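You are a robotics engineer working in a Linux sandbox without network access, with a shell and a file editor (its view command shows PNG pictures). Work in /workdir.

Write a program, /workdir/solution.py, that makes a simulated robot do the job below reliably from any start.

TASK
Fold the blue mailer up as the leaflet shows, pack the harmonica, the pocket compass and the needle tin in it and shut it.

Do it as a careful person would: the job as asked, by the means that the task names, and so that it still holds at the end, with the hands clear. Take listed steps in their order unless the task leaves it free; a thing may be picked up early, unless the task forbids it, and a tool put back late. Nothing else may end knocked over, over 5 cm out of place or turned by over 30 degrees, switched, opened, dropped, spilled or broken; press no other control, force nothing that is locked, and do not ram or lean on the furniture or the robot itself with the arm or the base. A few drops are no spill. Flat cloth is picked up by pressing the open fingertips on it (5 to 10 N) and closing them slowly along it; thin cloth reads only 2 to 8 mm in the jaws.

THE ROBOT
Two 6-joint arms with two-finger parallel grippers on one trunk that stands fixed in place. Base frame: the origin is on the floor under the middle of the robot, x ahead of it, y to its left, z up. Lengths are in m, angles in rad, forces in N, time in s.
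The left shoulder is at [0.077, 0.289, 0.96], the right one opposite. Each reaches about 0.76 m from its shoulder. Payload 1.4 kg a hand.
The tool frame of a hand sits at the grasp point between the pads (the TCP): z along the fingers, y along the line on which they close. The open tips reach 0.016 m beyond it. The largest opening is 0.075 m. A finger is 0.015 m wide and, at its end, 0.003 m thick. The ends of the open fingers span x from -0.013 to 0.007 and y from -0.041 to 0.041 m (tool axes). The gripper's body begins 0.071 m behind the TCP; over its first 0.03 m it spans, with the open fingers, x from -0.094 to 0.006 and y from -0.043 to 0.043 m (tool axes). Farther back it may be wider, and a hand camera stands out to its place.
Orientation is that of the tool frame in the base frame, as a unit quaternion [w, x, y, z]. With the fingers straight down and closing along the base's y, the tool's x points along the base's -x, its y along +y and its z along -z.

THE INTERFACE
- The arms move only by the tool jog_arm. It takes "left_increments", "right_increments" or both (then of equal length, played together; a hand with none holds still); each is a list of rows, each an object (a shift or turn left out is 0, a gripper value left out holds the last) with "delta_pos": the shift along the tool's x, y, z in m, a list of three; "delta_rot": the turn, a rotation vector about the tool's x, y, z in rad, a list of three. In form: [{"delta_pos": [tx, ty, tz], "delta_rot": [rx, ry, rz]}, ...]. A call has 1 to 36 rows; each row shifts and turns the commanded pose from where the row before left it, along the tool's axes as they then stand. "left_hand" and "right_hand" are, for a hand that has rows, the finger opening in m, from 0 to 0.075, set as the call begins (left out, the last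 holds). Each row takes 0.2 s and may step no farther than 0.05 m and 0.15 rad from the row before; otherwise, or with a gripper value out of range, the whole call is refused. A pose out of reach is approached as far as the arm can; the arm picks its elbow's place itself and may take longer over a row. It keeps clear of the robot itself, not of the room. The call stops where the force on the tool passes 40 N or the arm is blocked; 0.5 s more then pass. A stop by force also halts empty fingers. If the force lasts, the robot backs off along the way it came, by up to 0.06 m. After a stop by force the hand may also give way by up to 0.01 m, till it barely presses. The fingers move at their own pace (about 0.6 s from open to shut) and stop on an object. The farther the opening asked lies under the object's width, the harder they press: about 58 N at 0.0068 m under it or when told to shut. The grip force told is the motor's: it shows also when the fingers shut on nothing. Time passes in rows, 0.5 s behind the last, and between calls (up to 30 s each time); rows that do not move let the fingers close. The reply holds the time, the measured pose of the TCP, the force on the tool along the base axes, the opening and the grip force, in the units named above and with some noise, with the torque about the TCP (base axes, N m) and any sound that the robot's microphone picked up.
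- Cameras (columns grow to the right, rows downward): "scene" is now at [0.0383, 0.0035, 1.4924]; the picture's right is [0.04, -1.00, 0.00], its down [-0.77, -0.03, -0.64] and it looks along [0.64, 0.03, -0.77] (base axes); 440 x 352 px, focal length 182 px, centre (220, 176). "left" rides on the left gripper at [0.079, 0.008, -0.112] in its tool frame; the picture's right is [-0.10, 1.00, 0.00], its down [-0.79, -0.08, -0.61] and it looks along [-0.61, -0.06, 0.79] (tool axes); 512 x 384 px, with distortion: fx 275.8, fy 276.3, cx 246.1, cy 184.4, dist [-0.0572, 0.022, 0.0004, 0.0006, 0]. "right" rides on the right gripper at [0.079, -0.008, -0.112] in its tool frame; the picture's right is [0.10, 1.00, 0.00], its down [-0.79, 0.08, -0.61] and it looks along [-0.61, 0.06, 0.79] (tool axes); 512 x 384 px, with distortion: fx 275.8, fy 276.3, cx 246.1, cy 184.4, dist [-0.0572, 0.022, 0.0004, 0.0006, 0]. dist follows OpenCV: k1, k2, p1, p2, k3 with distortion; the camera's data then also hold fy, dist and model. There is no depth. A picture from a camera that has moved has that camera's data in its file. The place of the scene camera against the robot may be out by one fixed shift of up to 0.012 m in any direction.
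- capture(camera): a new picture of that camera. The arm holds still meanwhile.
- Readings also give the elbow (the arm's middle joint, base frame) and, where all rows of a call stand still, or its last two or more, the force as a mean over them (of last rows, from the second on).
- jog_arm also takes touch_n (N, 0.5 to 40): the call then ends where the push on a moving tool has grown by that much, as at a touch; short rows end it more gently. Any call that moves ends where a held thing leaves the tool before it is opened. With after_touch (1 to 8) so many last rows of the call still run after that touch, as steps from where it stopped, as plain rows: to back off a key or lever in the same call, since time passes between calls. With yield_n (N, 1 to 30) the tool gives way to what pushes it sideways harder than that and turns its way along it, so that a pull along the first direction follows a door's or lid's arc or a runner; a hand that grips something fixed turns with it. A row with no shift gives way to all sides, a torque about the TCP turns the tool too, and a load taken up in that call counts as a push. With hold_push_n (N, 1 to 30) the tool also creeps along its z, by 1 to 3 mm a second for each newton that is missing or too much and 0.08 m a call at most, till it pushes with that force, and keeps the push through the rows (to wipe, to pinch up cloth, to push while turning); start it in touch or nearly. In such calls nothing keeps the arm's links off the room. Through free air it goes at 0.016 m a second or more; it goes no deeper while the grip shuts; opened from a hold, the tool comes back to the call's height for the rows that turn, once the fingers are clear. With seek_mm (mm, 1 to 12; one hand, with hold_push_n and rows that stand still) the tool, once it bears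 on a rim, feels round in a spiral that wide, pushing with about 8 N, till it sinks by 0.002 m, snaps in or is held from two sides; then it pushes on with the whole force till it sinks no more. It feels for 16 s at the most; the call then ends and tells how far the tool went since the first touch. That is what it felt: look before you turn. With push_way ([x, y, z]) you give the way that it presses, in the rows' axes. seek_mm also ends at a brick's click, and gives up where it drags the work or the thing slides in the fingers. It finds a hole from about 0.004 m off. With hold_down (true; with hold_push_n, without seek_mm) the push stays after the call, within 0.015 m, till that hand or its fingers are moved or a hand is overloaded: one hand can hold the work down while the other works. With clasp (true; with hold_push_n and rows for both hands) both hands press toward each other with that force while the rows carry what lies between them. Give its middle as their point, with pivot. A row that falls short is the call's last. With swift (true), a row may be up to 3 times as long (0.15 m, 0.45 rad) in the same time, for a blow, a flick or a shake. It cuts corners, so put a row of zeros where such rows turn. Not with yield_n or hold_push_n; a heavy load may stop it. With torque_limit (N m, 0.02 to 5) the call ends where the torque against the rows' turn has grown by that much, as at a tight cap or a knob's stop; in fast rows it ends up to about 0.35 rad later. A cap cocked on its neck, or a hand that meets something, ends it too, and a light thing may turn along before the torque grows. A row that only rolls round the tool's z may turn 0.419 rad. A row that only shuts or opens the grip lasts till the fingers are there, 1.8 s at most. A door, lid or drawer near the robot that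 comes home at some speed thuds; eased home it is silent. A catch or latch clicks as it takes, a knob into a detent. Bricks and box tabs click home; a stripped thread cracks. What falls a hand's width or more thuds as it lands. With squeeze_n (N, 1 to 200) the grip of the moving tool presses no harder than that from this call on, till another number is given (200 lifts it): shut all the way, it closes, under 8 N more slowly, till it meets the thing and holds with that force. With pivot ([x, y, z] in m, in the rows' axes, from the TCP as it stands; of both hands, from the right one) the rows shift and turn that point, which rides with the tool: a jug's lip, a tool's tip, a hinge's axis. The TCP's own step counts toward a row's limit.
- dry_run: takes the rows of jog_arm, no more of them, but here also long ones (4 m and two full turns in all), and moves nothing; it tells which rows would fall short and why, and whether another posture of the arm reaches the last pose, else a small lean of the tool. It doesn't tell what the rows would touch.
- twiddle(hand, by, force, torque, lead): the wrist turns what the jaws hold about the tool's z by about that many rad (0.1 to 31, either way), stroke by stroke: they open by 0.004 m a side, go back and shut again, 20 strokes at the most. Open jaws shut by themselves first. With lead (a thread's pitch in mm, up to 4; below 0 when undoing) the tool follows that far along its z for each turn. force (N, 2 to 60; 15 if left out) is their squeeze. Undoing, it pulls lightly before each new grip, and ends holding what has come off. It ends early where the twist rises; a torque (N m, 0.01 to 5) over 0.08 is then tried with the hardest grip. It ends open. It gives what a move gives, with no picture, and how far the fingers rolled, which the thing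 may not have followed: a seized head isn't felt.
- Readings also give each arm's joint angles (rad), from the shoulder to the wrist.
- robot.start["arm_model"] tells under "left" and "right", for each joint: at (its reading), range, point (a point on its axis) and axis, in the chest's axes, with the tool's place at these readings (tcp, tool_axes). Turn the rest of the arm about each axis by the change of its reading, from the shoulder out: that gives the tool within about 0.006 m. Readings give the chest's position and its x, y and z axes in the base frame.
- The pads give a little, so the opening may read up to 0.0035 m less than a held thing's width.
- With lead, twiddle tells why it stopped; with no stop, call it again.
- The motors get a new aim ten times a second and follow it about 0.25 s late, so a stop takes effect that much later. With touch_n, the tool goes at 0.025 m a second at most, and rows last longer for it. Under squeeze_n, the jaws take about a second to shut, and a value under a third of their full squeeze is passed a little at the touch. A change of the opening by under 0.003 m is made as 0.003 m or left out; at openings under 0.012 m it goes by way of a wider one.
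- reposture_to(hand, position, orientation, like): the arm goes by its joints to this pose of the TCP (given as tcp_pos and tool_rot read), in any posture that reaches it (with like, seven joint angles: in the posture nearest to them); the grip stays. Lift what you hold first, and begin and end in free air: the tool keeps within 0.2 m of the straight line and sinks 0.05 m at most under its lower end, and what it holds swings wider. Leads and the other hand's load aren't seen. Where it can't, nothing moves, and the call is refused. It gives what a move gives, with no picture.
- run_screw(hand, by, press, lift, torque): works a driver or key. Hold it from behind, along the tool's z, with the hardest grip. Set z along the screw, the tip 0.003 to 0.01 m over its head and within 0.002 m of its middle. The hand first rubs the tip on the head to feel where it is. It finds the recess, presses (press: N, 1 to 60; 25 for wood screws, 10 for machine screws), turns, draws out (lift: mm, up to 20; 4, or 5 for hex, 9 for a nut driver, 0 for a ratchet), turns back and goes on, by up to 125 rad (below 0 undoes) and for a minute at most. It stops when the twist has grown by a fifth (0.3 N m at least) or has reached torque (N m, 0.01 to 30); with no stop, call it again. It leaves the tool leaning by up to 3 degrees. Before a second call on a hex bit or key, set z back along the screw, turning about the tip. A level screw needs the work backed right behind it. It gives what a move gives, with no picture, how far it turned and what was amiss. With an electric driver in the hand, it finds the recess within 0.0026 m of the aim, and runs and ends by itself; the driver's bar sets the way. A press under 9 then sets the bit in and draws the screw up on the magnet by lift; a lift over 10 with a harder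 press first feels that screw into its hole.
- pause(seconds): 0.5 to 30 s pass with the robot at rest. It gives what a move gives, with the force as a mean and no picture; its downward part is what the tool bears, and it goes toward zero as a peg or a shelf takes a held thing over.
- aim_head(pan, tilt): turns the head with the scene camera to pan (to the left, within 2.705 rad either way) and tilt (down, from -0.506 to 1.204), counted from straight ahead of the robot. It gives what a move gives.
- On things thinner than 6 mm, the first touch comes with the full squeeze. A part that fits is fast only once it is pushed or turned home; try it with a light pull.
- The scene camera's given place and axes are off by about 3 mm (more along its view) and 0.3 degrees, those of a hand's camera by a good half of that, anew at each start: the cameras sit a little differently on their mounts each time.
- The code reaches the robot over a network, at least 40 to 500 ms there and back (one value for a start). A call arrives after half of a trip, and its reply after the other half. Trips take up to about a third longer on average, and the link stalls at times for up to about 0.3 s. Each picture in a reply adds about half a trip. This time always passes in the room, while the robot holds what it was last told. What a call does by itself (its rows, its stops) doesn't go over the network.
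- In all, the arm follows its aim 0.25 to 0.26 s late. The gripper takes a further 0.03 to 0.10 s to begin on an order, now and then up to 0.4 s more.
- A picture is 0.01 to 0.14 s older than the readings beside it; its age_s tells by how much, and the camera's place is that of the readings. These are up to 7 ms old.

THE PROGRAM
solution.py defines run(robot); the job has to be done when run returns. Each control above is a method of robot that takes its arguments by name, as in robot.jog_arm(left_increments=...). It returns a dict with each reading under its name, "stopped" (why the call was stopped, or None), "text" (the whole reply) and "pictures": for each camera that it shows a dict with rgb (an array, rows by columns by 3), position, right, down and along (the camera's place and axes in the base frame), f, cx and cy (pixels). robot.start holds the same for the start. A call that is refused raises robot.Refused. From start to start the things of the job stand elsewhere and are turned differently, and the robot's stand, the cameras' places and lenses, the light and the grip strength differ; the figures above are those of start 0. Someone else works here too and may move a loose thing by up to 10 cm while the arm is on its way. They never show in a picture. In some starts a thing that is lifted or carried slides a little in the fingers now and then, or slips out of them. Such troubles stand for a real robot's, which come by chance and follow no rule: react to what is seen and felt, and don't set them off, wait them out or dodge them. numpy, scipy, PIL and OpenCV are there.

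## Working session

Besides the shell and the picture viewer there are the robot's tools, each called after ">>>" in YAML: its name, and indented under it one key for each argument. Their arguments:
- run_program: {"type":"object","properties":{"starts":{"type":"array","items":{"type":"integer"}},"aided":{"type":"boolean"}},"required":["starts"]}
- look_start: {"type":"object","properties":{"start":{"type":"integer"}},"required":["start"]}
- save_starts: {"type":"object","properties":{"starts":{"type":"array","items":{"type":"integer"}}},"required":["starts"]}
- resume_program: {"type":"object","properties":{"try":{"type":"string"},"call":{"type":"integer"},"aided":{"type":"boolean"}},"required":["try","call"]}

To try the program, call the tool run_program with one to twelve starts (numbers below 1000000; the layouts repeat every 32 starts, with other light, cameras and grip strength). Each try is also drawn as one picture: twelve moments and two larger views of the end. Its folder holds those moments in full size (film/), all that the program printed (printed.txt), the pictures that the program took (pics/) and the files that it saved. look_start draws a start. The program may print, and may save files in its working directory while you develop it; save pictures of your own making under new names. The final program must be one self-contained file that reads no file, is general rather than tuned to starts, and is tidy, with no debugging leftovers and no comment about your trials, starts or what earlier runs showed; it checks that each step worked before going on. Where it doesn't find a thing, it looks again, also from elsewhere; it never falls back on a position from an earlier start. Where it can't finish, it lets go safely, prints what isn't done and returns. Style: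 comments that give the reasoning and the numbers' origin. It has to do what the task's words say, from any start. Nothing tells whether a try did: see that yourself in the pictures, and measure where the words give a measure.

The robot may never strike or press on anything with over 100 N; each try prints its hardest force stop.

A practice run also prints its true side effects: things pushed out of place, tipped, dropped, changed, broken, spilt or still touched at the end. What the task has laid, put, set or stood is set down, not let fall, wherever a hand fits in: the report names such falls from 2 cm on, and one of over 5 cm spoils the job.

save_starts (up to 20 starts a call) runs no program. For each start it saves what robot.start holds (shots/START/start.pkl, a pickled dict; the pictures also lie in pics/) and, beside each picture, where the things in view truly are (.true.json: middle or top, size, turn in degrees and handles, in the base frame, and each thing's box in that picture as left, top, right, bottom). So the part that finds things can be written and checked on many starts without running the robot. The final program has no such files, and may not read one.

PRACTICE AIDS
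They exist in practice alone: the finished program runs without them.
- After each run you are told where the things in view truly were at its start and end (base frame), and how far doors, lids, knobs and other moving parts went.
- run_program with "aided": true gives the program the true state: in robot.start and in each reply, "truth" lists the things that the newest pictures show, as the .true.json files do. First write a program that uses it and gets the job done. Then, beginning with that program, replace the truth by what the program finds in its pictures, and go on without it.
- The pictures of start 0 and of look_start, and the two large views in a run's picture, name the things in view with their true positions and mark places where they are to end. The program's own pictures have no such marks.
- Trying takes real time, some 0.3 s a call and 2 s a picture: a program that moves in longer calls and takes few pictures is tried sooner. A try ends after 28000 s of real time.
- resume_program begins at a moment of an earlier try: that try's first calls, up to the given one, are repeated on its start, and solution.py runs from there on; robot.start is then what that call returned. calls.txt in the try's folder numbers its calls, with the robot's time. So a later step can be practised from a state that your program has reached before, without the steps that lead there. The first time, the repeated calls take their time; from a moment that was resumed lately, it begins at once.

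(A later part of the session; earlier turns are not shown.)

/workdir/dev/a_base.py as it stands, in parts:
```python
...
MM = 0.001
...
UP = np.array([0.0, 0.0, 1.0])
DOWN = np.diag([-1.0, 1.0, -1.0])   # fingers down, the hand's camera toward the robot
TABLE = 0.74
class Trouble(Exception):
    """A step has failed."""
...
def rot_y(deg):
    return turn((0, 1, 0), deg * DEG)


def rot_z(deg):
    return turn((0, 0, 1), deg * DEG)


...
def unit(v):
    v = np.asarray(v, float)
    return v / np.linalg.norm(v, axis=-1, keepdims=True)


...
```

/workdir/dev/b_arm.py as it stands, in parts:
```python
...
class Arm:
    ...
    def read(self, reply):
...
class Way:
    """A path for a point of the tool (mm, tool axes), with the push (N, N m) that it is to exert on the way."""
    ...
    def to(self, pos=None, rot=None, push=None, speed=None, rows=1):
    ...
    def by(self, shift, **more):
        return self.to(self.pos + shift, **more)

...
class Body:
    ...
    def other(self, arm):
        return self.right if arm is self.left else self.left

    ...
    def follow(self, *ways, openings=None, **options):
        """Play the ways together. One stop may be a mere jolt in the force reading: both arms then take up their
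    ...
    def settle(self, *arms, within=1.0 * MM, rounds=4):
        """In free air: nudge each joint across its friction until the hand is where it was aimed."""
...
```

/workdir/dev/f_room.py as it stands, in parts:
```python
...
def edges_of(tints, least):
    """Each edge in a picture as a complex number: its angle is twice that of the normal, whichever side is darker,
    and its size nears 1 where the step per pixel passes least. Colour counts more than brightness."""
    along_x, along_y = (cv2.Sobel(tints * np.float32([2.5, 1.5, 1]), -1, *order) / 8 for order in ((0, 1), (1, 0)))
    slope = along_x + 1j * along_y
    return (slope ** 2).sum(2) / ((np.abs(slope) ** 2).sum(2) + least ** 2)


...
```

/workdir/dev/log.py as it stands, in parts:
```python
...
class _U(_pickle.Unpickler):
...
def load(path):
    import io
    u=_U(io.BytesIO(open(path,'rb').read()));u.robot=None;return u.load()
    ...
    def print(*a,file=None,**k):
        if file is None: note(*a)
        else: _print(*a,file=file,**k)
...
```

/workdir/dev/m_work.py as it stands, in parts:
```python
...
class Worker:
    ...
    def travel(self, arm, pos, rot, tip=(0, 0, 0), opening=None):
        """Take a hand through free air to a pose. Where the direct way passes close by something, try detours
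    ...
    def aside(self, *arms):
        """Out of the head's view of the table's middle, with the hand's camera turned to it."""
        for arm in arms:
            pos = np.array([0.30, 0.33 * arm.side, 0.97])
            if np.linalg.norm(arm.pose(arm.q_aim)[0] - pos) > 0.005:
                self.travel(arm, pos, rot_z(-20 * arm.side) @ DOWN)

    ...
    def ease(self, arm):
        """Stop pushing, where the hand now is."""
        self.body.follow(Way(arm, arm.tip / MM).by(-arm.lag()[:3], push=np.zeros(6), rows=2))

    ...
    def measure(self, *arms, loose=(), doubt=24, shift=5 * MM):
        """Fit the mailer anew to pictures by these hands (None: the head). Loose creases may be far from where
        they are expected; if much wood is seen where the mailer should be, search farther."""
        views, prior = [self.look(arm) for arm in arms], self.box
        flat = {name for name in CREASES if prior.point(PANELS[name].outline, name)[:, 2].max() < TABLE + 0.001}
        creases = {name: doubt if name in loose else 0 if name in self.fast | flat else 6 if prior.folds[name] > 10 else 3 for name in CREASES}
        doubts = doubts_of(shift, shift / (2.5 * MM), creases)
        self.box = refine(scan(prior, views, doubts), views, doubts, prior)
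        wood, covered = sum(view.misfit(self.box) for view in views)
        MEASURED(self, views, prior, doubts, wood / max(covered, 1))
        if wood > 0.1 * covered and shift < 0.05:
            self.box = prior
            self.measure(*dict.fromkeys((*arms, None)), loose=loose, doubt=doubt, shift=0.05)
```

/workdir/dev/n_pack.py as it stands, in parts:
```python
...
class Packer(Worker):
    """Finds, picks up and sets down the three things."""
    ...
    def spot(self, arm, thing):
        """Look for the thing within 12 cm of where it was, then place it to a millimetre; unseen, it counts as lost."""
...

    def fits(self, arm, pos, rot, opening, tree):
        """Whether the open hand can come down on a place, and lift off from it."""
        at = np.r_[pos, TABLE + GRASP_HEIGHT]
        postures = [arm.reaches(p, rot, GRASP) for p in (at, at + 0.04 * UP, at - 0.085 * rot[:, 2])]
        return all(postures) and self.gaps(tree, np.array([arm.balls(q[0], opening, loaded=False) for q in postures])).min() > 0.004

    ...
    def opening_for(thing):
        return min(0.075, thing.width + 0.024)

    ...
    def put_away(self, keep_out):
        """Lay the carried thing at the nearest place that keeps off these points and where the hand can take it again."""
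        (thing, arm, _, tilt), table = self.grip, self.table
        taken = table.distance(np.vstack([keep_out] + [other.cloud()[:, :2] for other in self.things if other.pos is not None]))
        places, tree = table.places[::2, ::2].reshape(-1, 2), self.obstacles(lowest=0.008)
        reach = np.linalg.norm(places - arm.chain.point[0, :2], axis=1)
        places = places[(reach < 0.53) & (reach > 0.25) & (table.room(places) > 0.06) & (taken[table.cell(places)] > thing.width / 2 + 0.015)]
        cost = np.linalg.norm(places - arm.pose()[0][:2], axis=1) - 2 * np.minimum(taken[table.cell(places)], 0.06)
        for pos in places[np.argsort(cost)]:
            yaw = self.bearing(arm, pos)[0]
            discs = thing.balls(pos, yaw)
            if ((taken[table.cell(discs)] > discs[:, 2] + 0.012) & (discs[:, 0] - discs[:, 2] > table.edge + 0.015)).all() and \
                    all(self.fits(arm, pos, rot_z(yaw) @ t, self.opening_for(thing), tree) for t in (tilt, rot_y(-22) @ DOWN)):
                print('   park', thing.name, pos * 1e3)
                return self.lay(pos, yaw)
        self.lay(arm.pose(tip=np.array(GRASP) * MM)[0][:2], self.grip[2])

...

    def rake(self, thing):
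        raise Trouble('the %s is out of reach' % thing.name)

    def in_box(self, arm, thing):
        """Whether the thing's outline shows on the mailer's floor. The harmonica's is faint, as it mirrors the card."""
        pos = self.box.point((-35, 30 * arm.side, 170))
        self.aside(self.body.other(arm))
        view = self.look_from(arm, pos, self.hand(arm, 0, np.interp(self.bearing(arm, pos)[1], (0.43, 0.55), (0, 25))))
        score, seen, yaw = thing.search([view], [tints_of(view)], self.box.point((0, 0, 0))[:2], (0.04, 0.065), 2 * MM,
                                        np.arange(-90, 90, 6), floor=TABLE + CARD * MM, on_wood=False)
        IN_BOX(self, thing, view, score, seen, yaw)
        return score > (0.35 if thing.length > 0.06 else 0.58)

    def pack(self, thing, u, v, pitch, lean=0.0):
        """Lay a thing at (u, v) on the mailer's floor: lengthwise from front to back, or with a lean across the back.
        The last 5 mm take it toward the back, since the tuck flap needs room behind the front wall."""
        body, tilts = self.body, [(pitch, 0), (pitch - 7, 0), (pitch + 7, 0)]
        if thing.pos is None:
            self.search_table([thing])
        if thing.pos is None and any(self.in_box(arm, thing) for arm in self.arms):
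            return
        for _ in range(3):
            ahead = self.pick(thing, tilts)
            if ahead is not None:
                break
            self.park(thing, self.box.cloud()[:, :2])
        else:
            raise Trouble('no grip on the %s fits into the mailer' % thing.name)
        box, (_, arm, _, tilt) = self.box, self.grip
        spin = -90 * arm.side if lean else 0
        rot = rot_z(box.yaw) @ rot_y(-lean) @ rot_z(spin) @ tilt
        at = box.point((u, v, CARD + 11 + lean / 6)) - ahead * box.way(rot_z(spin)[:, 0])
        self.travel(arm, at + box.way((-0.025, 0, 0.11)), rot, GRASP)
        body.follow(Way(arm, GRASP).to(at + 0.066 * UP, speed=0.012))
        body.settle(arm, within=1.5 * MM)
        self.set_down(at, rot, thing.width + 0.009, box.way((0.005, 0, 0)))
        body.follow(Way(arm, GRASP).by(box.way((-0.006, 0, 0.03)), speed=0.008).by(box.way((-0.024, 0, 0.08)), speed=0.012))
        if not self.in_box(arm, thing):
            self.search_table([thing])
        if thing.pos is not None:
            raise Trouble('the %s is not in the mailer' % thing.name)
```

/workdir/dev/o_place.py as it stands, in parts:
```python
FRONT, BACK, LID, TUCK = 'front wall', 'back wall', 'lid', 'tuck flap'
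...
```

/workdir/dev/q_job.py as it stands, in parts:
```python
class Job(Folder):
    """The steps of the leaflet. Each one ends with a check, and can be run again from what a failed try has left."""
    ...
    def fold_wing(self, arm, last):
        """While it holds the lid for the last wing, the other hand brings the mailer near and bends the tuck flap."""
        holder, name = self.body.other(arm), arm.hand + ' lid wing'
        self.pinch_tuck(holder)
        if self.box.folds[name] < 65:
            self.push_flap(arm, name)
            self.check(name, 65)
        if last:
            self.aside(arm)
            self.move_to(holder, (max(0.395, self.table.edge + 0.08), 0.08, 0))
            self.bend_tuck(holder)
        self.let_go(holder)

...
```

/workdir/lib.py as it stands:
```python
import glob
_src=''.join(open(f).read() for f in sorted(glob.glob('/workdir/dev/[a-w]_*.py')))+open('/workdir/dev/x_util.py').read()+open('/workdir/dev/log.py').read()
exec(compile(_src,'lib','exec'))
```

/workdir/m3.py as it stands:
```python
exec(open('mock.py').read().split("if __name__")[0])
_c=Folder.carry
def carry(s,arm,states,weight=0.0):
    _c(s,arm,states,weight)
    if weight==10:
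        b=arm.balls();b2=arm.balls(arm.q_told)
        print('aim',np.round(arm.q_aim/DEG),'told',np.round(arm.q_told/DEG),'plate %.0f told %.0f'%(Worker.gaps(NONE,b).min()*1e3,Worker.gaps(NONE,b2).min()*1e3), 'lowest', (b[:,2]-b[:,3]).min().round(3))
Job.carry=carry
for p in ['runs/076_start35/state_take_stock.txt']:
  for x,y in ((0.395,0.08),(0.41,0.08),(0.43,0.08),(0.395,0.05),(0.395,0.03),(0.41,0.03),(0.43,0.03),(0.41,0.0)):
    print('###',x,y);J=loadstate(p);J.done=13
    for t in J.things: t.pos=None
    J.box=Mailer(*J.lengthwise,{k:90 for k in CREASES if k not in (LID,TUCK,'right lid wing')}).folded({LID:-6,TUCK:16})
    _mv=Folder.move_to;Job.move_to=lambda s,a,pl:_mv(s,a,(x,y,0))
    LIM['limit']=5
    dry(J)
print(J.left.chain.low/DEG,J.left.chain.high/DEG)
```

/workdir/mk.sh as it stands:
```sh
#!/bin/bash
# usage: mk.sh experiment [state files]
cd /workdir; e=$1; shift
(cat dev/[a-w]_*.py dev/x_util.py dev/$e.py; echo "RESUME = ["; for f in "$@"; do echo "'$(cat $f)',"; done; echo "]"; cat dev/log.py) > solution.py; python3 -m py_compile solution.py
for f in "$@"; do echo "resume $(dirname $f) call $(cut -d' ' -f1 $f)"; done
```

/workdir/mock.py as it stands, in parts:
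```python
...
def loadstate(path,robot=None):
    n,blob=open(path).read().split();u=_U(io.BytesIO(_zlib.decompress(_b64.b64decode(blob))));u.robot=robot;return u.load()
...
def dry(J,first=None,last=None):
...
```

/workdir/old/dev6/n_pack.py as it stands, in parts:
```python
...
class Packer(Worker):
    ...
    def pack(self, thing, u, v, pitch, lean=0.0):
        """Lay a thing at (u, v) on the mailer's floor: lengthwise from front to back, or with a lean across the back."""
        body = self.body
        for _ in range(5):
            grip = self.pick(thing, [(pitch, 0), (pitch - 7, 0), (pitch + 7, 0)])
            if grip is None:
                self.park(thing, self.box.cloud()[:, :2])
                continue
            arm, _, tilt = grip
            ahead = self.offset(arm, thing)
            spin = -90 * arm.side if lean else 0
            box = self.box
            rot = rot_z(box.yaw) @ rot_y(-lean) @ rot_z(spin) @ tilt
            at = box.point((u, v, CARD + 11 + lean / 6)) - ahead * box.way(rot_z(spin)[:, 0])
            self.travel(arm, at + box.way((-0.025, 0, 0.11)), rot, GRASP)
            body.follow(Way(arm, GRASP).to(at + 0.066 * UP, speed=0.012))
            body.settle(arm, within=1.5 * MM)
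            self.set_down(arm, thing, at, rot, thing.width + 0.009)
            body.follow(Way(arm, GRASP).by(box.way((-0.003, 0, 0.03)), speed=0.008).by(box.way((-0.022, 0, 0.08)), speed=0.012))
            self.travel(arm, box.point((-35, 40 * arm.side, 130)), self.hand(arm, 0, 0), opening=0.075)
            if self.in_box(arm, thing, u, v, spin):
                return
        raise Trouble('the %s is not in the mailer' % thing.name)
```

```bash
cd /workdir && python3 - <<'E'
p='dev/q_job.py';s=open(p).read()
s=s.replace("(max(0.395, self.table.edge + 0.08), 0.08, 0)","(max(0.41, self.table.edge + 0.08), 0.055, 0)")
open(p,'w').write(s)
p='dev/m_work.py';s=open(p).read()
s=s.replace("if wood > 0.1 * covered and shift < 0.05:","if wood > (0.2 if FRONT in self.fast else 0.1) * covered and shift < 0.05:   # packed things look like wood")
open(p,'w').write(s)
p='dev/n_pack.py';s=open(p).read()
s=s.replace('''    def rake(self, thing):
        raise Trouble('the %s is out of reach' % thing.name)
''','''    def rake(self, thing):
        """Draw a thing that no grip fits toward the middle of a hand's reach, with the shut fingertips on its top.
        The hand leans sideways, since its camera would meet the table if it pitched that far."""
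        body, tip, top = self.body, (1, 0, 14), np.r_[thing.pos, TABLE + thing.HEIGHT]
        arm = self.left if top[1] > 0 else self.right
        bearing, distance = self.bearing(arm, top)
        lean = np.interp(distance, (0.4, 0.68), (10, 52))
        rot = rot_z(bearing) @ rot_y(-lean) @ rot_z(-90 * arm.side * (lean > 30)) @ DOWN
        stroke = np.array([0.45, 0.28 * arm.side, top[2]]) - top
        stroke *= min(1, 0.09 / np.linalg.norm(stroke))
        self.aside(body.other(arm))
        self.travel(arm, top + 0.04 * UP, rot, tip, 0)
        body.settle(arm, within=2 * MM, rounds=2)
        body.follow(Way(arm, tip).to(top, speed=0.006).to(push=-6 * UP, rows=2).by(stroke, push=2 * unit(stroke) - 6 * UP, speed=0.005))
        self.ease(arm)
        body.follow(Way(arm, tip).by(0.06 * UP, speed=0.012))
        thing.pos = thing.pos + stroke[:2]
        self.spot(arm, thing)
''')
open(p,'w').write(s)
E
sed -i 's/for x,y in ((0.395,0.08),.*/for x,y in ((0.41,0.055),(0.42,0.055),(0.40,0.045),(0.42,0.045)):/; s/LIM\[.limit.\]=5/LIM["limit"]=6;LIM["hands"]=35/' m3.py; python3 m3.py | grep -v "lid height"; ls runs | grep -E "start25|start57"; ls shots | head -40 | tr '\n' ' '; python3 - <<'E'
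import json,glob
for f in sorted(glob.glob('/workdir/shots/25/**/*.true.json',recursive=True))[:3]:
    d=json.load(open(f)); d=d if isinstance(d,list) else d.get('things',d)
    print(f,[(t['name'],t.get('centre'),t.get('yaw')) for t in d if t['name'] in('harmonica','pocket compass','needle tin','blue mailer')])
E
```

```text
### 0.41 0.055
aim [ 35.  21. 152. -73.  93. -81.] told [ 35.  26. 155. -61.  93. -78.] plate 47 told 30 lowest 0.881
### 0.42 0.055
aim [ 33.  22. 150. -72.  91. -81.] told [ 34.  27. 153. -60.  92. -79.] plate 55 told 39 lowest 0.881
### 0.4 0.045
aim [ 38.  21. 152. -74.  95. -80.] told [ 38.  26. 155. -61.  95. -78.] plate 40 told 23 lowest 0.881
### 0.42 0.045
aim [ 35.  23. 149. -72.  93. -81.] told [ 36.  28. 152. -59.  93. -78.] plate 57 told 40 lowest 0.881
[-148.  -88.    2.  -88.    2. -118.] [173. 118. 175.  88. 178. 118.]
058_start25
0 1 10 11 12 13 14 15 16 17 18 19 2 20 21 22 23 24 25 26 27 28 29 3 30 31 4 5 6 7 8 9 /workdir/shots/25/pics/000_left.true.json [('blue mailer', [0.454, -0.143, 0.741], -103.0), ('harmonica', [0.742, -0.288, 0.748], -75.0), ('pocket compass', [0.579, -0.334, 0.748], -155.0), ('needle tin', [0.483, 0.146, 0.748], 78.0)]
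/workdir/shots/25/pics/000_right.true.json [('blue mailer', [0.454, -0.143, 0.741], -103.0), ('harmonica', [0.742, -0.288, 0.748], -75.0), ('pocket compass', [0.579, -0.334, 0.748], -155.0), ('needle tin', [0.483, 0.146, 0.748], 78.0)]
/workdir/shots/25/pics/000_scene.true.json [('blue mailer', [0.454, -0.143, 0.741], -103.0), ('harmonica', [0.742, -0.288, 0.748], -75.0), ('pocket compass', [0.579, -0.334, 0.748], -155.0), ('needle tin', [0.483, 0.146, 0.748], 78.0)]
```

```bash
cd /workdir && python3 - <<'E'
p='dev/q_job.py';s=open(p).read()
s=s.replace("(max(0.41, self.table.edge + 0.08), 0.055, 0)","(max(0.42, self.table.edge + 0.08), 0.05, 0)")
open(p,'w').write(s)
p='dev/n_pack.py';s=open(p).read()
s=s.replace("""        for _ in range(3):
            ahead = self.pick""","""        for _ in range(5):
            ahead = self.pick""")
open(p,'w').write(s)
E
cat > m4.py <<'E'
exec(open('mock.py').read().split("if __name__")[0])
_r=Packer.rake
def rake(s,t):
    print('rake from',t.pos*1e3);_r(s,t)
Job.rake=rake
_l=Packer.lay
def lay(s,pos,yaw): print('lay',pos*1e3);_l(s,pos,yaw)
Job.lay=lay
for p in ['runs/076_start38/state_left_side.txt']:
  for x,y,a in ((0.742,-0.288,-75),(0.742,-0.288,10),(0.70,-0.2,40),(0.72,0.3,90),(0.66,0.42,60),(0.33,0.5,60),(0.33,-0.4,80)):
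    print('###',x,y);J=loadstate(p);t=J.things[0];t.pos=np.array([x,y]);t.yaw=a
    dry(J,last='harmonica')
E
python3 m4.py
```

```text
### 0.742 -0.288
rake from [ 742. -288.]
lay [ 580. -270.]
### 0.742 -0.288
rake from [ 742. -288.]
lay [ 580. -270.]
### 0.7 -0.2
rake from [ 700. -200.]
### 0.72 0.3
rake from [720. 300.]
lay [590. 330.]
### 0.66 0.42
lay [580. 410.]
### 0.33 0.5
lay [370. 480.]
lay [370. 480.]
lay [370. 480.]
lay [370. 480.]
lay [370. 480.]
     ! room l 5 pick<park
     ! room l 3 travel<lay
     ! room l 11 set_down<lay
     ! plate l 1 lay<lay
     ! room l 9 lay<lay
TROUBLE harmonica no grip on the harmonica fits into the mailer pack:1433<put_in:2045
### 0.33 -0.4
```

```bash
cd /workdir && python3 - <<'E'
p='dev/n_pack.py';s=open(p).read()
s=s.replace('''    def fits(self, arm, pos, rot, opening, tree):''','''    def fits(self, arm, pos, rot, opening, tree, room=0.004):''')
s=s.replace('''for q in postures])).min() > 0.004''','''for q in postures])).min() > room''')
s=s.replace('''all(self.fits(arm, pos, rot_z(yaw) @ t, self.opening_for(thing), tree) for t in (tilt, rot_y(-22) @ DOWN)):''',
'''all(self.fits(arm, pos, rot_z(yaw) @ t, self.opening_for(thing), tree, 0.012) for t in (tilt, rot_y(-19) @ DOWN)):''')
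open(p,'w').write(s)
E
python3 m4.py; python3 mock.py runs/068_start{13,22,5,24}/state_take_stock.txt runs/076_start{32,33,35,38}/state_take_stock.txt 2>&1 | grep -v "lid height" | head -80
```

```text
### 0.742 -0.288
rake from [ 742. -288.]
lay [ 580. -270.]
### 0.742 -0.288
rake from [ 742. -288.]
lay [ 580. -270.]
### 0.7 -0.2
rake from [ 700. -200.]
### 0.72 0.3
rake from [720. 300.]
lay [590. 330.]
### 0.66 0.42
lay [580. 410.]
### 0.33 0.5
lay [390. 470.]
     ! room l 4 travel<lay
     ! room l 11 pick<pack
### 0.33 -0.4
#### runs/068_start13/state_take_stock.txt
   edge 0.290 C 0.420 0.050 span [-430.  610.]
     ! lag r -157 hold<start_flap
     ! room l 7 pick<park
#### runs/068_start22/state_take_stock.txt
   edge 0.330 C 0.430 -0.030 span [-520.  520.]
#### runs/068_start5/state_take_stock.txt
   edge 0.230 C 0.420 -0.060 span [-550.  475.]
#### runs/068_start24/state_take_stock.txt
   edge 0.285 C 0.420 -0.030 span [-520.  520.]
#### runs/076_start32/state_take_stock.txt
   edge 0.280 C 0.420 -0.033 span [-525.  520.]
#### runs/076_start33/state_take_stock.txt
   edge 0.250 C 0.420 0.050 span [-405.  630.]
#### runs/076_start35/state_take_stock.txt
   edge 0.285 C 0.420 0.018 span [-475.  570.]
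#### runs/076_start38/state_take_stock.txt
   edge 0.285 C 0.420 -0.033 span [-525.  520.]
```

```bash
cd /workdir && sed -i 's/^    return (slope \*\* 2).sum(2) \/ (/    return (slope ** 2).sum(2) * (1 \/ (/; s/(np.abs(slope) \*\* 2).sum(2) + least \*\* 2)$/(np.abs(slope) ** 2).sum(2) + least ** 2))/' dev/f_room.py && grep -n "least \*\* 2" dev/f_room.py && python3 -W error -c "
exec(open('lib.py').read())
t=np.random.rand(20,20,3).astype(np.float32);t[3:6]=np.nan
print(edges_of(t,0.1).shape)" && ./mk.sh e1; df -h /workdir | tail -1
```

```text
28:    return (slope ** 2).sum(2) * (1 / ((np.abs(slope) ** 2).sum(2) + least ** 2))
(20, 20)
/dev/vda        252G  4.2G   77G   6% /
Exception ignored in: <_io.FileIO name='lib.py' mode='rb' closefd=True>
Traceback (most recent call last):
  File "<string>", line 2, in <module>
ResourceWarning: unclosed file <_io.TextIOWrapper name='lib.py' mode='r' encoding='UTF-8'>
Exception ignored in: <_io.FileIO name='/workdir/dev/a_base.py' mode='rb' closefd=True>
Traceback (most recent call last):
  File "<string>", line 2, in <genexpr>
ResourceWarning: unclosed file <_io.TextIOWrapper name='/workdir/dev/a_base.py' mode='r' encoding='UTF-8'>
Exception ignored in: <_io.FileIO name='/workdir/dev/b_arm.py' mode='rb' closefd=True>
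Traceback (most recent call last):
  File "<string>", line 2, in <genexpr>
ResourceWarning: unclosed file <_io.TextIOWrapper name='/workdir/dev/b_arm.py' mode='r' encoding='UTF-8'>
Exception ignored in: <_io.FileIO name='/workdir/dev/c_box.py' mode='rb' closefd=True>
Traceback (most recent call last):
  File "<string>", line 2, in <genexpr>
ResourceWarning: unclosed file <_io.TextIOWrapper name='/workdir/dev/c_box.py' mode='r' encoding='UTF-8'>
Exception ignored in: <_io.FileIO name='/workdir/dev/d_see.py' mode='rb' closefd=True>
Traceback (most recent call last):
  File "<string>", line 2, in <genexpr>
ResourceWarning: unclosed file <_io.TextIOWrapper name='/workdir/dev/d_see.py' mode='r' encoding='UTF-8'>
Exception ignored in: <_io.FileIO name='/workdir/dev/f_room.py' mode='rb' closefd=True>
Traceback (most recent call last):
  File "<string>", line 2, in <genexpr>
ResourceWarning: unclosed file <_io.TextIOWrapper name='/workdir/dev/f_room.py' mode='r' encoding='UTF-8'>
Exception ignored in: <_io.FileIO name='/workdir/dev/m_work.py' mode='rb' closefd=True>
Traceback (most recent call last):
  File "<string>", line 2, in <genexpr>
ResourceWarning: unclosed file <_io.TextIOWrapper name='/workdir/dev/m_work.py' mode='r' encoding='UTF-8'>
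Exception ignored in: <_io.FileIO name='/workdir/dev/n_pack.py' mode='rb' closefd=True>
Traceback (most recent call last):
  File "<string>", line 2, in <genexpr>
ResourceWarning: unclosed file <_io.TextIOWrapper name='/workdir/dev/n_pack.py' mode='r' encoding='UTF-8'>
Exception ignored in: <_io.FileIO name='/workdir/dev/o_place.py' mode='rb' closefd=True>
Traceback (most recent call last):
  File "<string>", line 2, in <genexpr>
ResourceWarning: unclosed file <_io.TextIOWrapper name='/workdir/dev/o_place.py' mode='r' encoding='UTF-8'>
Exception ignored in: <_io.FileIO name='/workdir/dev/p_fold.py' mode='rb' closefd=True>
Traceback (most recent call last):
  File "<string>", line 2, in <genexpr>
ResourceWarning: unclosed file <_io.TextIOWrapper name='/workdir/dev/p_fold.py' mode='r' encoding='UTF-8'>
Exception ignored in: <_io.FileIO name='/workdir/dev/q_job.py' mode='rb' closefd=True>
Traceback (most recent call last):
  File "<string>", line 2, in <genexpr>
ResourceWarning: unclosed file <_io.TextIOWrapper name='/workdir/dev/q_job.py' mode='r' encoding='UTF-8'>
Exception ignored in: <_io.FileIO name='/workdir/dev/x_util.py' mode='rb' closefd=True>
Traceback (most recent call last):
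  File "<string>", line 2, in <module>
ResourceWarning: unclosed file <_io.TextIOWrapper name='/workdir/dev/x_util.py' mode='r' encoding='UTF-8'>
Exception ignored in: <_io.FileIO name='/workdir/dev/log.py' mode='rb' closefd=True>
Traceback (most recent call last):
  File "<string>", line 2, in <module>
ResourceWarning: unclosed file <_io.TextIOWrapper name='/workdir/dev/log.py' mode='r' encoding='UTF-8'>
```

>>> run_program:
  starts: [47,48,54,56,60,57,45,34,37,41,44,52]
  aided: true

```text
start 47: the program ran to its end; ended at 1519 s after 1226 calls; force stops 0; side effects: none; picture: runs/078_start47/film.png
truly, at the start (base frame, m): blue mailer middle [0.447, -0.031, 0.741], turned 114.0 degrees; harmonica middle [0.502, -0.357, 0.748], turned 116.0 degrees; blue mailer inside top [0.443, -0.033, 0.743], turned 114.0 degrees; pocket compass middle [0.395, -0.366, 0.748], turned -18.0 degrees; needle tin middle [0.592, 0.126, 0.748], turned 149.0 degrees; blue mailer left lid wing middle [0.338, -0.19, 0.741], turned to 0.0 degrees (shut 90.0, open 0.0); blue mailer left back ear middle [0.417, -0.163, 0.741], turned to 0.0 degrees (shut 90.0, open 0.0); blue mailer lid middle [0.297, -0.099, 0.741], turned to -0.0 degrees (shut 90.0, open 0.0); blue mailer tuck flap middle [0.226, -0.131, 0.741], turned to -0.0 degrees (shut 90.0, open 0.0); blue mailer left wall top middle [0.51, -0.172, 0.741], turned to -0.0 degrees (shut 90.0, open 0.0); blue mailer back wall middle [0.371, -0.065, 0.741], turned to -0.0 degrees (shut 90.0, open 0.0); blue mailer left inner wall middle [0.524, -0.203, 0.741], turned to -0.0 degrees (shut 90.0, open 0.0); blue mailer left outer wall middle [0.496, -0.141, 0.741], turned to -0.0 degrees (shut 90.0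, open 0.0); blue mailer right lid wing middle [0.256, -0.007, 0.741], turned to 0.0 degrees (shut 90.0, open 0.0); blue mailer left front ear middle [0.565, -0.096, 0.741], turned to -0.0 degrees (shut 90.0, open 0.0); blue mailer right inner wall middle [0.369, 0.141, 0.741], turned to -0.0 degrees (shut 90.0, open 0.0)
truly, at the end (base frame, m): blue mailer middle [0.414, 0.054, 0.741], turned -90.0 degrees; harmonica middle [0.441, 0.051, 0.751], turned -89.0 degrees; blue mailer inside top [0.418, 0.054, 0.743], turned -90.0 degrees; pocket compass middle [0.404, 0.031, 0.759], turned 59.0 degrees; needle tin middle [0.4, 0.082, 0.751], turned -180.0 degrees; blue mailer left lid wing middle [0.44, 0.128, 0.853], turned to 98.4 degrees (shut 90.0, open 0.0); blue mailer left wall top middle [0.414, 0.14, 0.804], turned to 93.4 degrees (shut 90.0, open 0.0); blue mailer left outer wall middle [0.414, 0.143, 0.773], turned to 89.6 degrees (shut 90.0, open 0.0); blue mailer left inner wall middle [0.414, 0.136, 0.773], turned to 86.0 degrees (shut 90.0, open 0.0); copper shield can middle [0.355, -0.57, 0.773], turned -90.0 degrees; blue mailer tuck flap middle [0.439, 0.054, 0.922], turned to 47.6 degrees (shut 90.0, open 0.0); blue mailer lid middle [0.463, 0.054, 0.854], turned to 1.4 degrees (shut 90.0, open 0.0); blue mailer front wall middle [0.362, 0.055, 0.773], turned to 89.7 degrees (shut 90.0, open 0.0); blue mailer right lid wing middle [0.439, -0.022, 0.853], turned to 92.0 degrees (shut 90.0, open 0.0); blue mailer right wall top middle [0.413, -0.031, 0.805], turned to 82.6 degrees (shut 90.0, open 0.0); silvered amplifier tube middle [0.477, -0.582, 0.79], turned -90.0 degrees
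truly, parts that move: blue mailer left lid wing turns from 90 (shut) to 0 (open) degrees: 0 at the start, -0.3 to 164.2 on the way, 98.4 at the end; blue mailer left back ear turns from 90 (shut) to 0 (open) degrees: 0 at the start, -16.6 to 144.7 on the way, 89.5 at the end; blue mailer lid turns from 90 (shut) to 0 (open) degrees: -0 at the start, -14.9 to 8.4 on the way, 1.4 at the end; blue mailer tuck flap turns from 90 (shut) to 0 (open) degrees: -0 at the start, -0 to 84.8 on the way, 47.6 at the end; blue mailer left wall top turns from 90 (shut) to 0 (open) degrees: -0 at the start, -0.2 to 99.7 on the way, 93.4 at the end; blue mailer back wall turns from 90 (shut) to 0 (open) degrees: -0 at the start, -0 to 142.3 on the way, 90.7 at the end; blue mailer left inner wall turns from 90 (shut) to 0 (open) degrees: -0 at the start, -0 to 106.1 on the way, 86 at the end; blue mailer left outer wall turns from 90 (shut) to 0 (open) degrees: -0 at the start, -0 to 90.4 on the way, 89.6 at the end
1147 trouble: stopped in row 2 (left hand): the arm was blocked; the commanded pose is now the measured one @ follow:383<carry:1649<bend_tuck:1871<fol
1172 trouble: the left hand has missed the tuck flap @ close_on:1616<pinch:1606<pinch_tuck:1628<fold_wing:2050
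1195 trouble: the left hand has missed the tuck flap @ close_on:1616<pinch:1606<pinch_tuck:1628<fold_wing:2050
1220 trouble: the left hand has missed the tuck flap @ close_on:1616<pinch:1606<pinch_tuck:1628<fold_wing:2050
TROUBLE the left hand has missed the tuck flap @ insist:2116<steps:2174

start 48: the program ran to its end; ended at 1270 s after 1078 calls; force stops 1, the hardest at 40 N; side effects: none; picture: runs/078_start48/film.png
truly, at the start (base frame, m): blue mailer middle [0.473, 0.192, 0.741], turned 62.0 degrees; harmonica middle [0.329, -0.192, 0.748], turned -104.0 degrees; blue mailer inside top [0.47, 0.194, 0.743], turned 62.0 degrees; pocket compass middle [0.464, -0.249, 0.748], turned 54.0 degrees; needle tin middle [0.355, 0.456, 0.748], turned 107.0 degrees; blue mailer lid middle [0.328, 0.27, 0.741], turned to -0.0 degrees (shut 90.0, open 0.0); blue mailer left lid wing middle [0.281, 0.182, 0.741], turned to 0.0 degrees (shut 90.0, open 0.0); blue mailer back wall middle [0.4, 0.232, 0.741], turned to -0.0 degrees (shut 90.0, open 0.0); blue mailer left back ear middle [0.35, 0.136, 0.741], turned to 0.0 degrees (shut 90.0, open 0.0); blue mailer tuck flap middle [0.26, 0.307, 0.741], turned to -0.0 degrees (shut 90.0, open 0.0); blue mailer left inner wall middle [0.384, 0.026, 0.741], turned to -0.0 degrees (shut 90.0, open 0.0); blue mailer left wall top middle [0.4, 0.056, 0.741], turned to -0.0 degrees (shut 90.0, open 0.0); blue mailer left outer wall middle [0.416, 0.087, 0.741], turned to -0.0 degrees (shut 90.0, open 0.0); blue mailer right lid wing middle [0.376, 0.358, 0.741], turned to 0.0 degrees (shut 90.0, open 0.0); blue mailer right back ear middle [0.452, 0.326, 0.741], turned to 0.0 degrees (shut 90.0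, open 0.0); blue mailer right outer wall middle [0.53, 0.298, 0.741], turned to -0.0 degrees (shut 90.0, open 0.0)
truly, at the end (base frame, m): blue mailer middle [0.434, 0.009, 0.741], turned -68.0 degrees; harmonica middle [0.351, -0.378, 0.748], turned 165.0 degrees; blue mailer inside top [0.437, 0.011, 0.743], turned -68.0 degrees; pocket compass middle [0.565, -0.247, 0.748], turned 53.0 degrees; needle tin middle [0.355, 0.456, 0.748], turned 107.0 degrees; copper shield can middle [0.355, -0.52, 0.773], turned -90.0 degrees; blue mailer left inner wall middle [0.363, 0.184, 0.743], turned to 0.6 degrees (shut 90.0, open 0.0); blue mailer left lid wing middle [0.458, 0.127, 0.853], turned to 0.9 degrees (shut 90.0, open 0.0); blue mailer left wall top middle [0.376, 0.153, 0.742], turned to 0.8 degrees (shut 90.0, open 0.0); blue mailer left outer wall middle [0.389, 0.121, 0.742], turned to 0.2 degrees (shut 90.0, open 0.0); silvered amplifier tube middle [0.477, -0.532, 0.79], turned -90.0 degrees; blue mailer left front ear middle [0.374, 0.077, 0.772], turned to 88.4 degrees (shut 90.0, open 0.0); blue mailer left back ear middle [0.43, 0.101, 0.773], turned to 85.1 degrees (shut 90.0, open 0.0); blue mailer right inner wall middle [0.485, -0.118, 0.787], turned to 64.4 degrees (shut 90.0, open 0.0); blue mailer right front ear middle [0.439, -0.084, 0.772], turned to 81.2 degrees (shut 90.0, open 0.0); copper shield can middle [0.355, -0.61, 0.773], turned -90.0 degrees
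truly, parts that move: blue mailer lid turns from 90 (shut) to 0 (open) degrees: -0 at the start, -21.8 to 8.1 on the way, -9.3 at the end; blue mailer left lid wing turns from 90 (shut) to 0 (open) degrees: 0 at the start, 0 to 1.4 on the way, 0.9 at the end; blue mailer back wall turns from 90 (shut) to 0 (open) degrees: -0 at the start, -0 to 147.3 on the way, 86.4 at the end; blue mailer left back ear turns from 90 (shut) to 0 (open) degrees: 0 at the start, -29.1 to 142.7 on the way, 85.1 at the end; blue mailer tuck flap turns from 90 (shut) to 0 (open) degrees: -0 at the start, -0 to 53.4 on the way, 22.3 at the end; blue mailer left inner wall turns from 90 (shut) to 0 (open) degrees: -0 at the start, -0.7 to 0.9 on the way, 0.6 at the end; blue mailer left wall top turns from 90 (shut) to 0 (open) degrees: -0 at the start, -0.5 to 1.1 on the way, 0.8 at the end; blue mailer left outer wall turns from 90 (shut) to 0 (open) degrees: -0 at the start, -0 to 4.9 on the way, 0.2 at the end
782 trouble: the right outer wall stands at 73 degrees only @ check:1956<fold_side:2025
887 trouble: the right outer wall stands at 17 degrees only @ check:1956<fold_side:2025
961 trouble: the right side has not come up @ roll_in:1838<fold_side:2023
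1069 trouble: stopped in row 2 (right hand): the arm was blocked; the commanded pose is now the measured one @ follow:383<seat:1861<roll_in:1846<fold_
TROUBLE stopped in row 2 (right hand): the arm was blocked; the commanded pose is now the measured one @ insist:2116<steps:2174

start 54: the program ran to its end; ended at 1470 s after 1240 calls; force stops 0; side effects: none; picture: runs/078_start54/film.png
truly, at the start (base frame, m): blue mailer middle [0.545, 0.051, 0.741], turned 40.0 degrees; harmonica middle [0.507, -0.228, 0.748], turned 153.0 degrees; blue mailer inside top [0.542, 0.054, 0.743], turned 40.0 degrees; pocket compass middle [0.629, -0.239, 0.748], turned 42.0 degrees; needle tin middle [0.386, 0.346, 0.748], turned 67.0 degrees; blue mailer left lid wing middle [0.362, 0.111, 0.741], turned to 0.0 degrees (shut 90.0, open 0.0); blue mailer left back ear middle [0.41, 0.043, 0.741], turned to 0.0 degrees (shut 90.0, open 0.0); blue mailer lid middle [0.438, 0.176, 0.741], turned to -0.0 degrees (shut 90.0, open 0.0); blue mailer tuck flap middle [0.388, 0.235, 0.741], turned to -0.0 degrees (shut 90.0, open 0.0); blue mailer back wall middle [0.491, 0.114, 0.741], turned to -0.0 degrees (shut 90.0, open 0.0); blue mailer left wall top middle [0.427, -0.049, 0.741], turned to -0.0 degrees (shut 90.0, open 0.0); blue mailer left outer wall middle [0.453, -0.027, 0.741], turned to -0.0 degrees (shut 90.0, open 0.0); blue mailer left inner wall middle [0.401, -0.071, 0.741], turned to -0.0 degrees (shut 90.0, open 0.0); copper shield can middle [0.455, -0.57, 0.773], turned -90.0 degrees; blue mailer right lid wing middle [0.515, 0.241, 0.741], turned to 0.0 degrees (shut 90.0, open 0.0); blue mailer right back ear middle [0.574, 0.183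, 0.741], turned to 0.0 degrees (shut 90.0, open 0.0)
truly, at the end (base frame, m): blue mailer left wall top middle [0.413, 0.137, 0.804], turned to 92.4 degrees (shut 90.0, open 0.0); blue mailer left outer wall middle [0.413, 0.14, 0.773], turned to 89.6 degrees (shut 90.0, open 0.0); blue mailer left inner wall middle [0.413, 0.133, 0.774], turned to 87.0 degrees (shut 90.0, open 0.0); blue mailer left lid wing middle [0.414, 0.127, 0.779], turned to 93.3 degrees (shut 90.0, open 0.0); blue mailer lid middle [0.413, 0.052, 0.802], turned to 91.4 degrees (shut 90.0, open 0.0); blue mailer front wall middle [0.361, 0.052, 0.773], turned to 89.2 degrees (shut 90.0, open 0.0); blue mailer tuck flap middle [0.364, 0.052, 0.772], turned to 88.1 degrees (shut 90.0, open 0.0); copper shield can middle [0.455, -0.57, 0.773], turned -90.0 degrees; blue mailer right wall top middle [0.413, -0.034, 0.805], turned to 84.0 degrees (shut 90.0, open 0.0); blue mailer right outer wall middle [0.413, -0.037, 0.773], turned to 89.6 degrees (shut 90.0, open 0.0); blue mailer back wall middle [0.464, 0.051, 0.773], turned to 91.2 degrees (shut 90.0, open 0.0); blue mailer right inner wall middle [0.413, -0.03, 0.775], turned to 95.3 degrees (shut 90.0, open 0.0); copper shield can middle [0.455, -0.66, 0.773], turned -90.0 degrees; silvered amplifier tube middle [0.577, -0.582, 0.79], turned -90.0 degrees; silvered amplifier tube middle [0.643, -0.549, 0.79], turned -90.0 degrees
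truly, parts that move: blue mailer left lid wing turns from 90 (shut) to 0 (open) degrees: 0 at the start, -1 to 156.1 on the way, 93.3 at the end; blue mailer left back ear turns from 90 (shut) to 0 (open) degrees: 0 at the start, -18.6 to 135.3 on the way, 89.5 at the end; blue mailer lid turns from 90 (shut) to 0 (open) degrees: -0 at the start, -14.6 to 91.5 on the way, 91.4 at the end; blue mailer tuck flap turns from 90 (shut) to 0 (open) degrees: -0 at the start, -0 to 138.5 on the way, 88.1 at the end; blue mailer back wall turns from 90 (shut) to 0 (open) degrees: -0 at the start, -0 to 143.1 on the way, 91.2 at the end; blue mailer left wall top turns from 90 (shut) to 0 (open) degrees: -0 at the start, -0 to 99.7 on the way, 92.4 at the end; blue mailer left outer wall turns from 90 (shut) to 0 (open) degrees: -0 at the start, -0.1 to 90.4 on the way, 89.6 at the end; blue mailer left inner wall turns from 90 (shut) to 0 (open) degrees: -0 at the start, -0.1 to 110 on the way, 87 at the end
all steps done

start 56: the program ran to its end; ended at 1785 s after 1145 calls; force stops 0; side effects: none; picture: runs/078_start56/film.png
truly, at the start (base frame, m): blue mailer middle [0.516, 0.025, 0.741], turned 5.0 degrees; harmonica middle [0.409, -0.269, 0.748], turned -166.0 degrees; blue mailer inside top [0.515, 0.029, 0.743], turned 5.0 degrees; pocket compass middle [0.431, -0.373, 0.748], turned -74.0 degrees; needle tin middle [0.592, 0.411, 0.748], turned -175.0 degrees; blue mailer left front ear middle [0.416, -0.067, 0.741], turned to -0.0 degrees (shut 90.0, open 0.0); blue mailer left inner wall middle [0.328, 0.007, 0.741], turned to -0.0 degrees (shut 90.0, open 0.0); blue mailer left wall top middle [0.362, 0.01, 0.741], turned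 to -0.0 degrees (shut 90.0, open 0.0); blue mailer left lid wing middle [0.401, 0.179, 0.741], turned to 0.0 degrees (shut 90.0, open 0.0); blue mailer left back ear middle [0.401, 0.096, 0.741], turned to 0.0 degrees (shut 90.0, open 0.0); blue mailer left outer wall middle [0.396, 0.013, 0.741], turned to -0.0 degrees (shut 90.0, open 0.0); blue mailer front wall middle [0.524, -0.058, 0.741], turned to 0.0 degrees (shut 90.0, open 0.0); blue mailer lid middle [0.5, 0.188, 0.741], turned to -0.0 degrees (shut 90.0, open 0.0); blue mailer back wall middle [0.508, 0.107, 0.741], turned to -0.0 degrees (shut 90.0, open 0.0); blue mailer tuck flap middle [0.493, 0.266, 0.741], turned to -0.0 degrees (shut 90.0, open 0.0); blue mailer right front ear middle [0.63, -0.047, 0.741], turned to -0.0 degrees (shut 90.0, open 0.0)
truly, at the end (base frame, m): blue mailer middle [0.412, -0.057, 0.741], turned -71.0 degrees; harmonica middle [0.365, -0.429, 0.748], turned 158.0 degrees; blue mailer inside top [0.415, -0.055, 0.743], turned -71.0 degrees; pocket compass middle [0.48, -0.429, 0.748], turned -65.0 degrees; needle tin middle [0.592, 0.411, 0.748], turned -175.0 degrees; blue mailer right front ear middle [0.4, -0.166, 0.776], turned to 48.6 degrees (shut 90.0, open 0.0); blue mailer right inner wall middle [0.457, -0.191, 0.787], turned to 59.8 degrees (shut 90.0, open 0.0); blue mailer right wall top middle [0.461, -0.201, 0.757], turned to 43.2 degrees (shut 90.0, open 0.0); blue mailer left inner wall middle [0.351, 0.122, 0.743], turned to 0.8 degrees (shut 90.0, open 0.0); blue mailer right lid wing middle [0.504, -0.131, 0.854], turned to 0.6 degrees (shut 90.0, open 0.0); blue mailer right outer wall middle [0.45, -0.17, 0.748], turned to 11.2 degrees (shut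 90.0, open 0.0); copper shield can middle [0.405, -0.57, 0.773], turned -90.0 degrees; blue mailer left lid wing middle [0.44, 0.059, 0.854], turned to -1.4 degrees (shut 90.0, open 0.0); blue mailer front wall middle [0.352, -0.077, 0.77], turned to 68.1 degrees (shut 90.0, open 0.0); blue mailer right back ear middle [0.479, -0.139, 0.773], turned to 49.0 degrees (shut 90.0, open 0.0); blue mailer left wall top middle [0.362, 0.09, 0.742], turned to 1.0 degrees (shut 90.0, open 0.0)
truly, parts that move: blue mailer left front ear turns from 90 (shut) to 0 (open) degrees: -0 at the start, -14.5 to 146.1 on the way, 86.5 at the end; blue mailer left inner wall turns from 90 (shut) to 0 (open) degrees: -0 at the start, -0.1 to 0.9 on the way, 0.8 at the end; blue mailer left wall top turns from 90 (shut) to 0 (open) degrees: -0 at the start, -0 to 1.1 on the way, 1 at the end; blue mailer left lid wing turns from 90 (shut) to 0 (open) degrees: 0 at the start, -2.5 to 1.8 on the way, -1.4 at the end; blue mailer left back ear turns from 90 (shut) to 0 (open) degrees: 0 at the start, -19.8 to 139.8 on the way, 83.5 at the end; blue mailer left outer wall turns from 90 (shut) to 0 (open) degrees: -0 at the start, -0 to 3.8 on the way, 0.5 at the end; blue mailer front wall turns from 90 (shut) to 0 (open) degrees: 0 at the start, 0 to 141.9 on the way, 68.1 at the end; blue mailer lid turns from 90 (shut) to 0 (open) degrees: -0 at the start, -14.7 to 8 on the way, -1.2 at the end
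740 trouble: the right outer wall stands at 54 degrees only @ check:1956<fold_side:2025
850 trouble: the right outer wall stands at 15 degrees only @ check:1956<fold_side:2025
990 trouble: the right outer wall stands at 16 degrees only @ check:1956<fold_side:2025
1136 trouble: the right outer wall stands at 15 degrees only @ check:1956<fold_side:2025
TROUBLE the right outer wall stands at 15 degrees only @ insist:2116<steps:2174

start 60: the program ran to its end; ended at 1747 s after 1468 calls; force stops 0; side effects: none; picture: runs/078_start60/film.png
truly, at the start (base frame, m): blue mailer middle [0.519, 0.011, 0.741], turned 83.0 degrees; harmonica middle [0.355, -0.327, 0.748], turned -129.0 degrees; blue mailer inside top [0.515, 0.012, 0.743], turned 83.0 degrees; pocket compass middle [0.52, -0.293, 0.748], turned -138.0 degrees; needle tin middle [0.358, 0.244, 0.748], turned 135.0 degrees; blue mailer tuck flap middle [0.279, 0.042, 0.741], turned to -0.0 degrees (shut 90.0, open 0.0); blue mailer lid middle [0.356, 0.032, 0.741], turned to -0.0 degrees (shut 90.0, open 0.0); blue mailer right lid wing middle [0.369, 0.131, 0.741], turned to 0.0 degrees (shut 90.0, open 0.0); blue mailer back wall middle [0.437, 0.022, 0.741], turned to -0.0 degrees (shut 90.0, open 0.0); blue mailer right back ear middle [0.452, 0.128, 0.741], turned to 0.0 degrees (shut 90.0, open 0.0); blue mailer left lid wing middle [0.343, -0.067, 0.741], turned to 0.0 degrees (shut 90.0, open 0.0); blue mailer left back ear middle [0.425, -0.085, 0.741], turned to 0.0 degrees (shut 90.0, open 0.0); blue mailer right outer wall middle [0.534, 0.13, 0.741], turned to -0.0 degrees (shut 90.0, open 0.0); copper shield can middle [0.405, -0.62, 0.773], turned -90.0 degrees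; blue mailer right wall top middle [0.539, 0.165, 0.741], turned to -0.0 degrees (shut 90.0, open 0.0); blue mailer right inner wall middle [0.543, 0.199, 0.741], turned to -0.0 degrees (shut 90.0, open 0.0)
truly, at the end (base frame, m): blue mailer middle [0.331, 0.189, 0.741], turned 25.0 degrees; blue mailer inside top [0.329, 0.193, 0.743], turned 25.0 degrees; pocket compass middle [0.358, 0.189, 0.751], turned -32.0 degrees; needle tin middle [0.306, 0.165, 0.751], turned -63.0 degrees; blue mailer lid middle [0.313, 0.227, 0.853], turned to 11.6 degrees (shut 90.0, open 0.0); blue mailer tuck flap middle [0.329, 0.193, 0.899], turned to 86.0 degrees (shut 90.0, open 0.0); blue mailer left lid wing middle [0.255, 0.176, 0.849], turned to 95.7 degrees (shut 90.0, open 0.0); blue mailer back wall middle [0.309, 0.236, 0.773], turned to 89.7 degrees (shut 90.0, open 0.0); blue mailer right wall top middle [0.408, 0.225, 0.804], turned to 93.5 degrees (shut 90.0, open 0.0); blue mailer left wall top middle [0.253, 0.154, 0.804], turned to 91.1 degrees (shut 90.0, open 0.0); blue mailer right inner wall middle [0.405, 0.223, 0.773], turned to 85.9 degrees (shut 90.0, open 0.0); blue mailer right outer wall middle [0.411, 0.226, 0.773], turned to 89.6 degrees (shut 90.0, open 0.0); blue mailer left outer wall middle [0.25, 0.152, 0.773], turned to 89.6 degrees (shut 90.0, open 0.0); blue mailer front wall middle [0.352, 0.142, 0.773], turned to 90.1 degrees (shut 90.0, open 0.0); copper shield can middle [0.405, -0.62, 0.773], turned -90.0 degrees; silvered amplifier tube middle [0.527, -0.632, 0.79], turned -90.0 degrees
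truly, parts that move: blue mailer tuck flap turns from 90 (shut) to 0 (open) degrees: -0 at the start, -0 to 172 on the way, 86 at the end; blue mailer lid turns from 90 (shut) to 0 (open) degrees: -0 at the start, -14.4 to 57.7 on the way, 11.6 at the end; blue mailer right lid wing turns from 90 (shut) to 0 (open) degrees: 0 at the start, 0 to 152.2 on the way, 74.1 at the end; blue mailer back wall turns from 90 (shut) to 0 (open) degrees: -0 at the start, -0.1 to 143 on the way, 89.7 at the end; blue mailer right back ear turns from 90 (shut) to 0 (open) degrees: 0 at the start, -18.3 to 136.6 on the way, 89.4 at the end; blue mailer left lid wing turns from 90 (shut) to 0 (open) degrees: 0 at the start, -0.5 to 165.8 on the way, 95.7 at the end; blue mailer left back ear turns from 90 (shut) to 0 (open) degrees: 0 at the start, -18.3 to 140.5 on the way, 89.4 at the end; blue mailer right outer wall turns from 90 (shut) to 0 (open) degrees: -0 at the start, -0 to 90.4 on the way, 89.6 at the end
151 trouble: stopped in row 3 (right hand): the held thing left the tool; the commanded pose is now the measured one @ follow:383<travel:1107<lay:1360
1332 trouble: the left hand cannot reach [ 0.4 -0.2  0.8] (2 mm) @ posture:233<to:296<hold:1585<press_lid:1940<shut:2063
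1370 trouble: the left hand cannot reach [ 0.4 -0.   0.9] (19 mm) @ posture:233<travel:1078<approach:1567<close_lid:1921<shut:2062
1449 trouble: an arm could not follow its path @ send:347<follow:374<steer:1119<close_lid:1928<shut:2062
1463 trouble: an arm could not follow its path @ send:347<follow:374<travel:1107<approach:1567<back_up:1885<close_lid:1920<shut:2062
TROUBLE an arm could not follow its path @ insist:2116<steps:2174

start 57: the program ran to its end; ended at 1736 s after 1363 calls; force stops 2, the hardest at 40 N; side effects: none; picture: runs/078_start57/film.png
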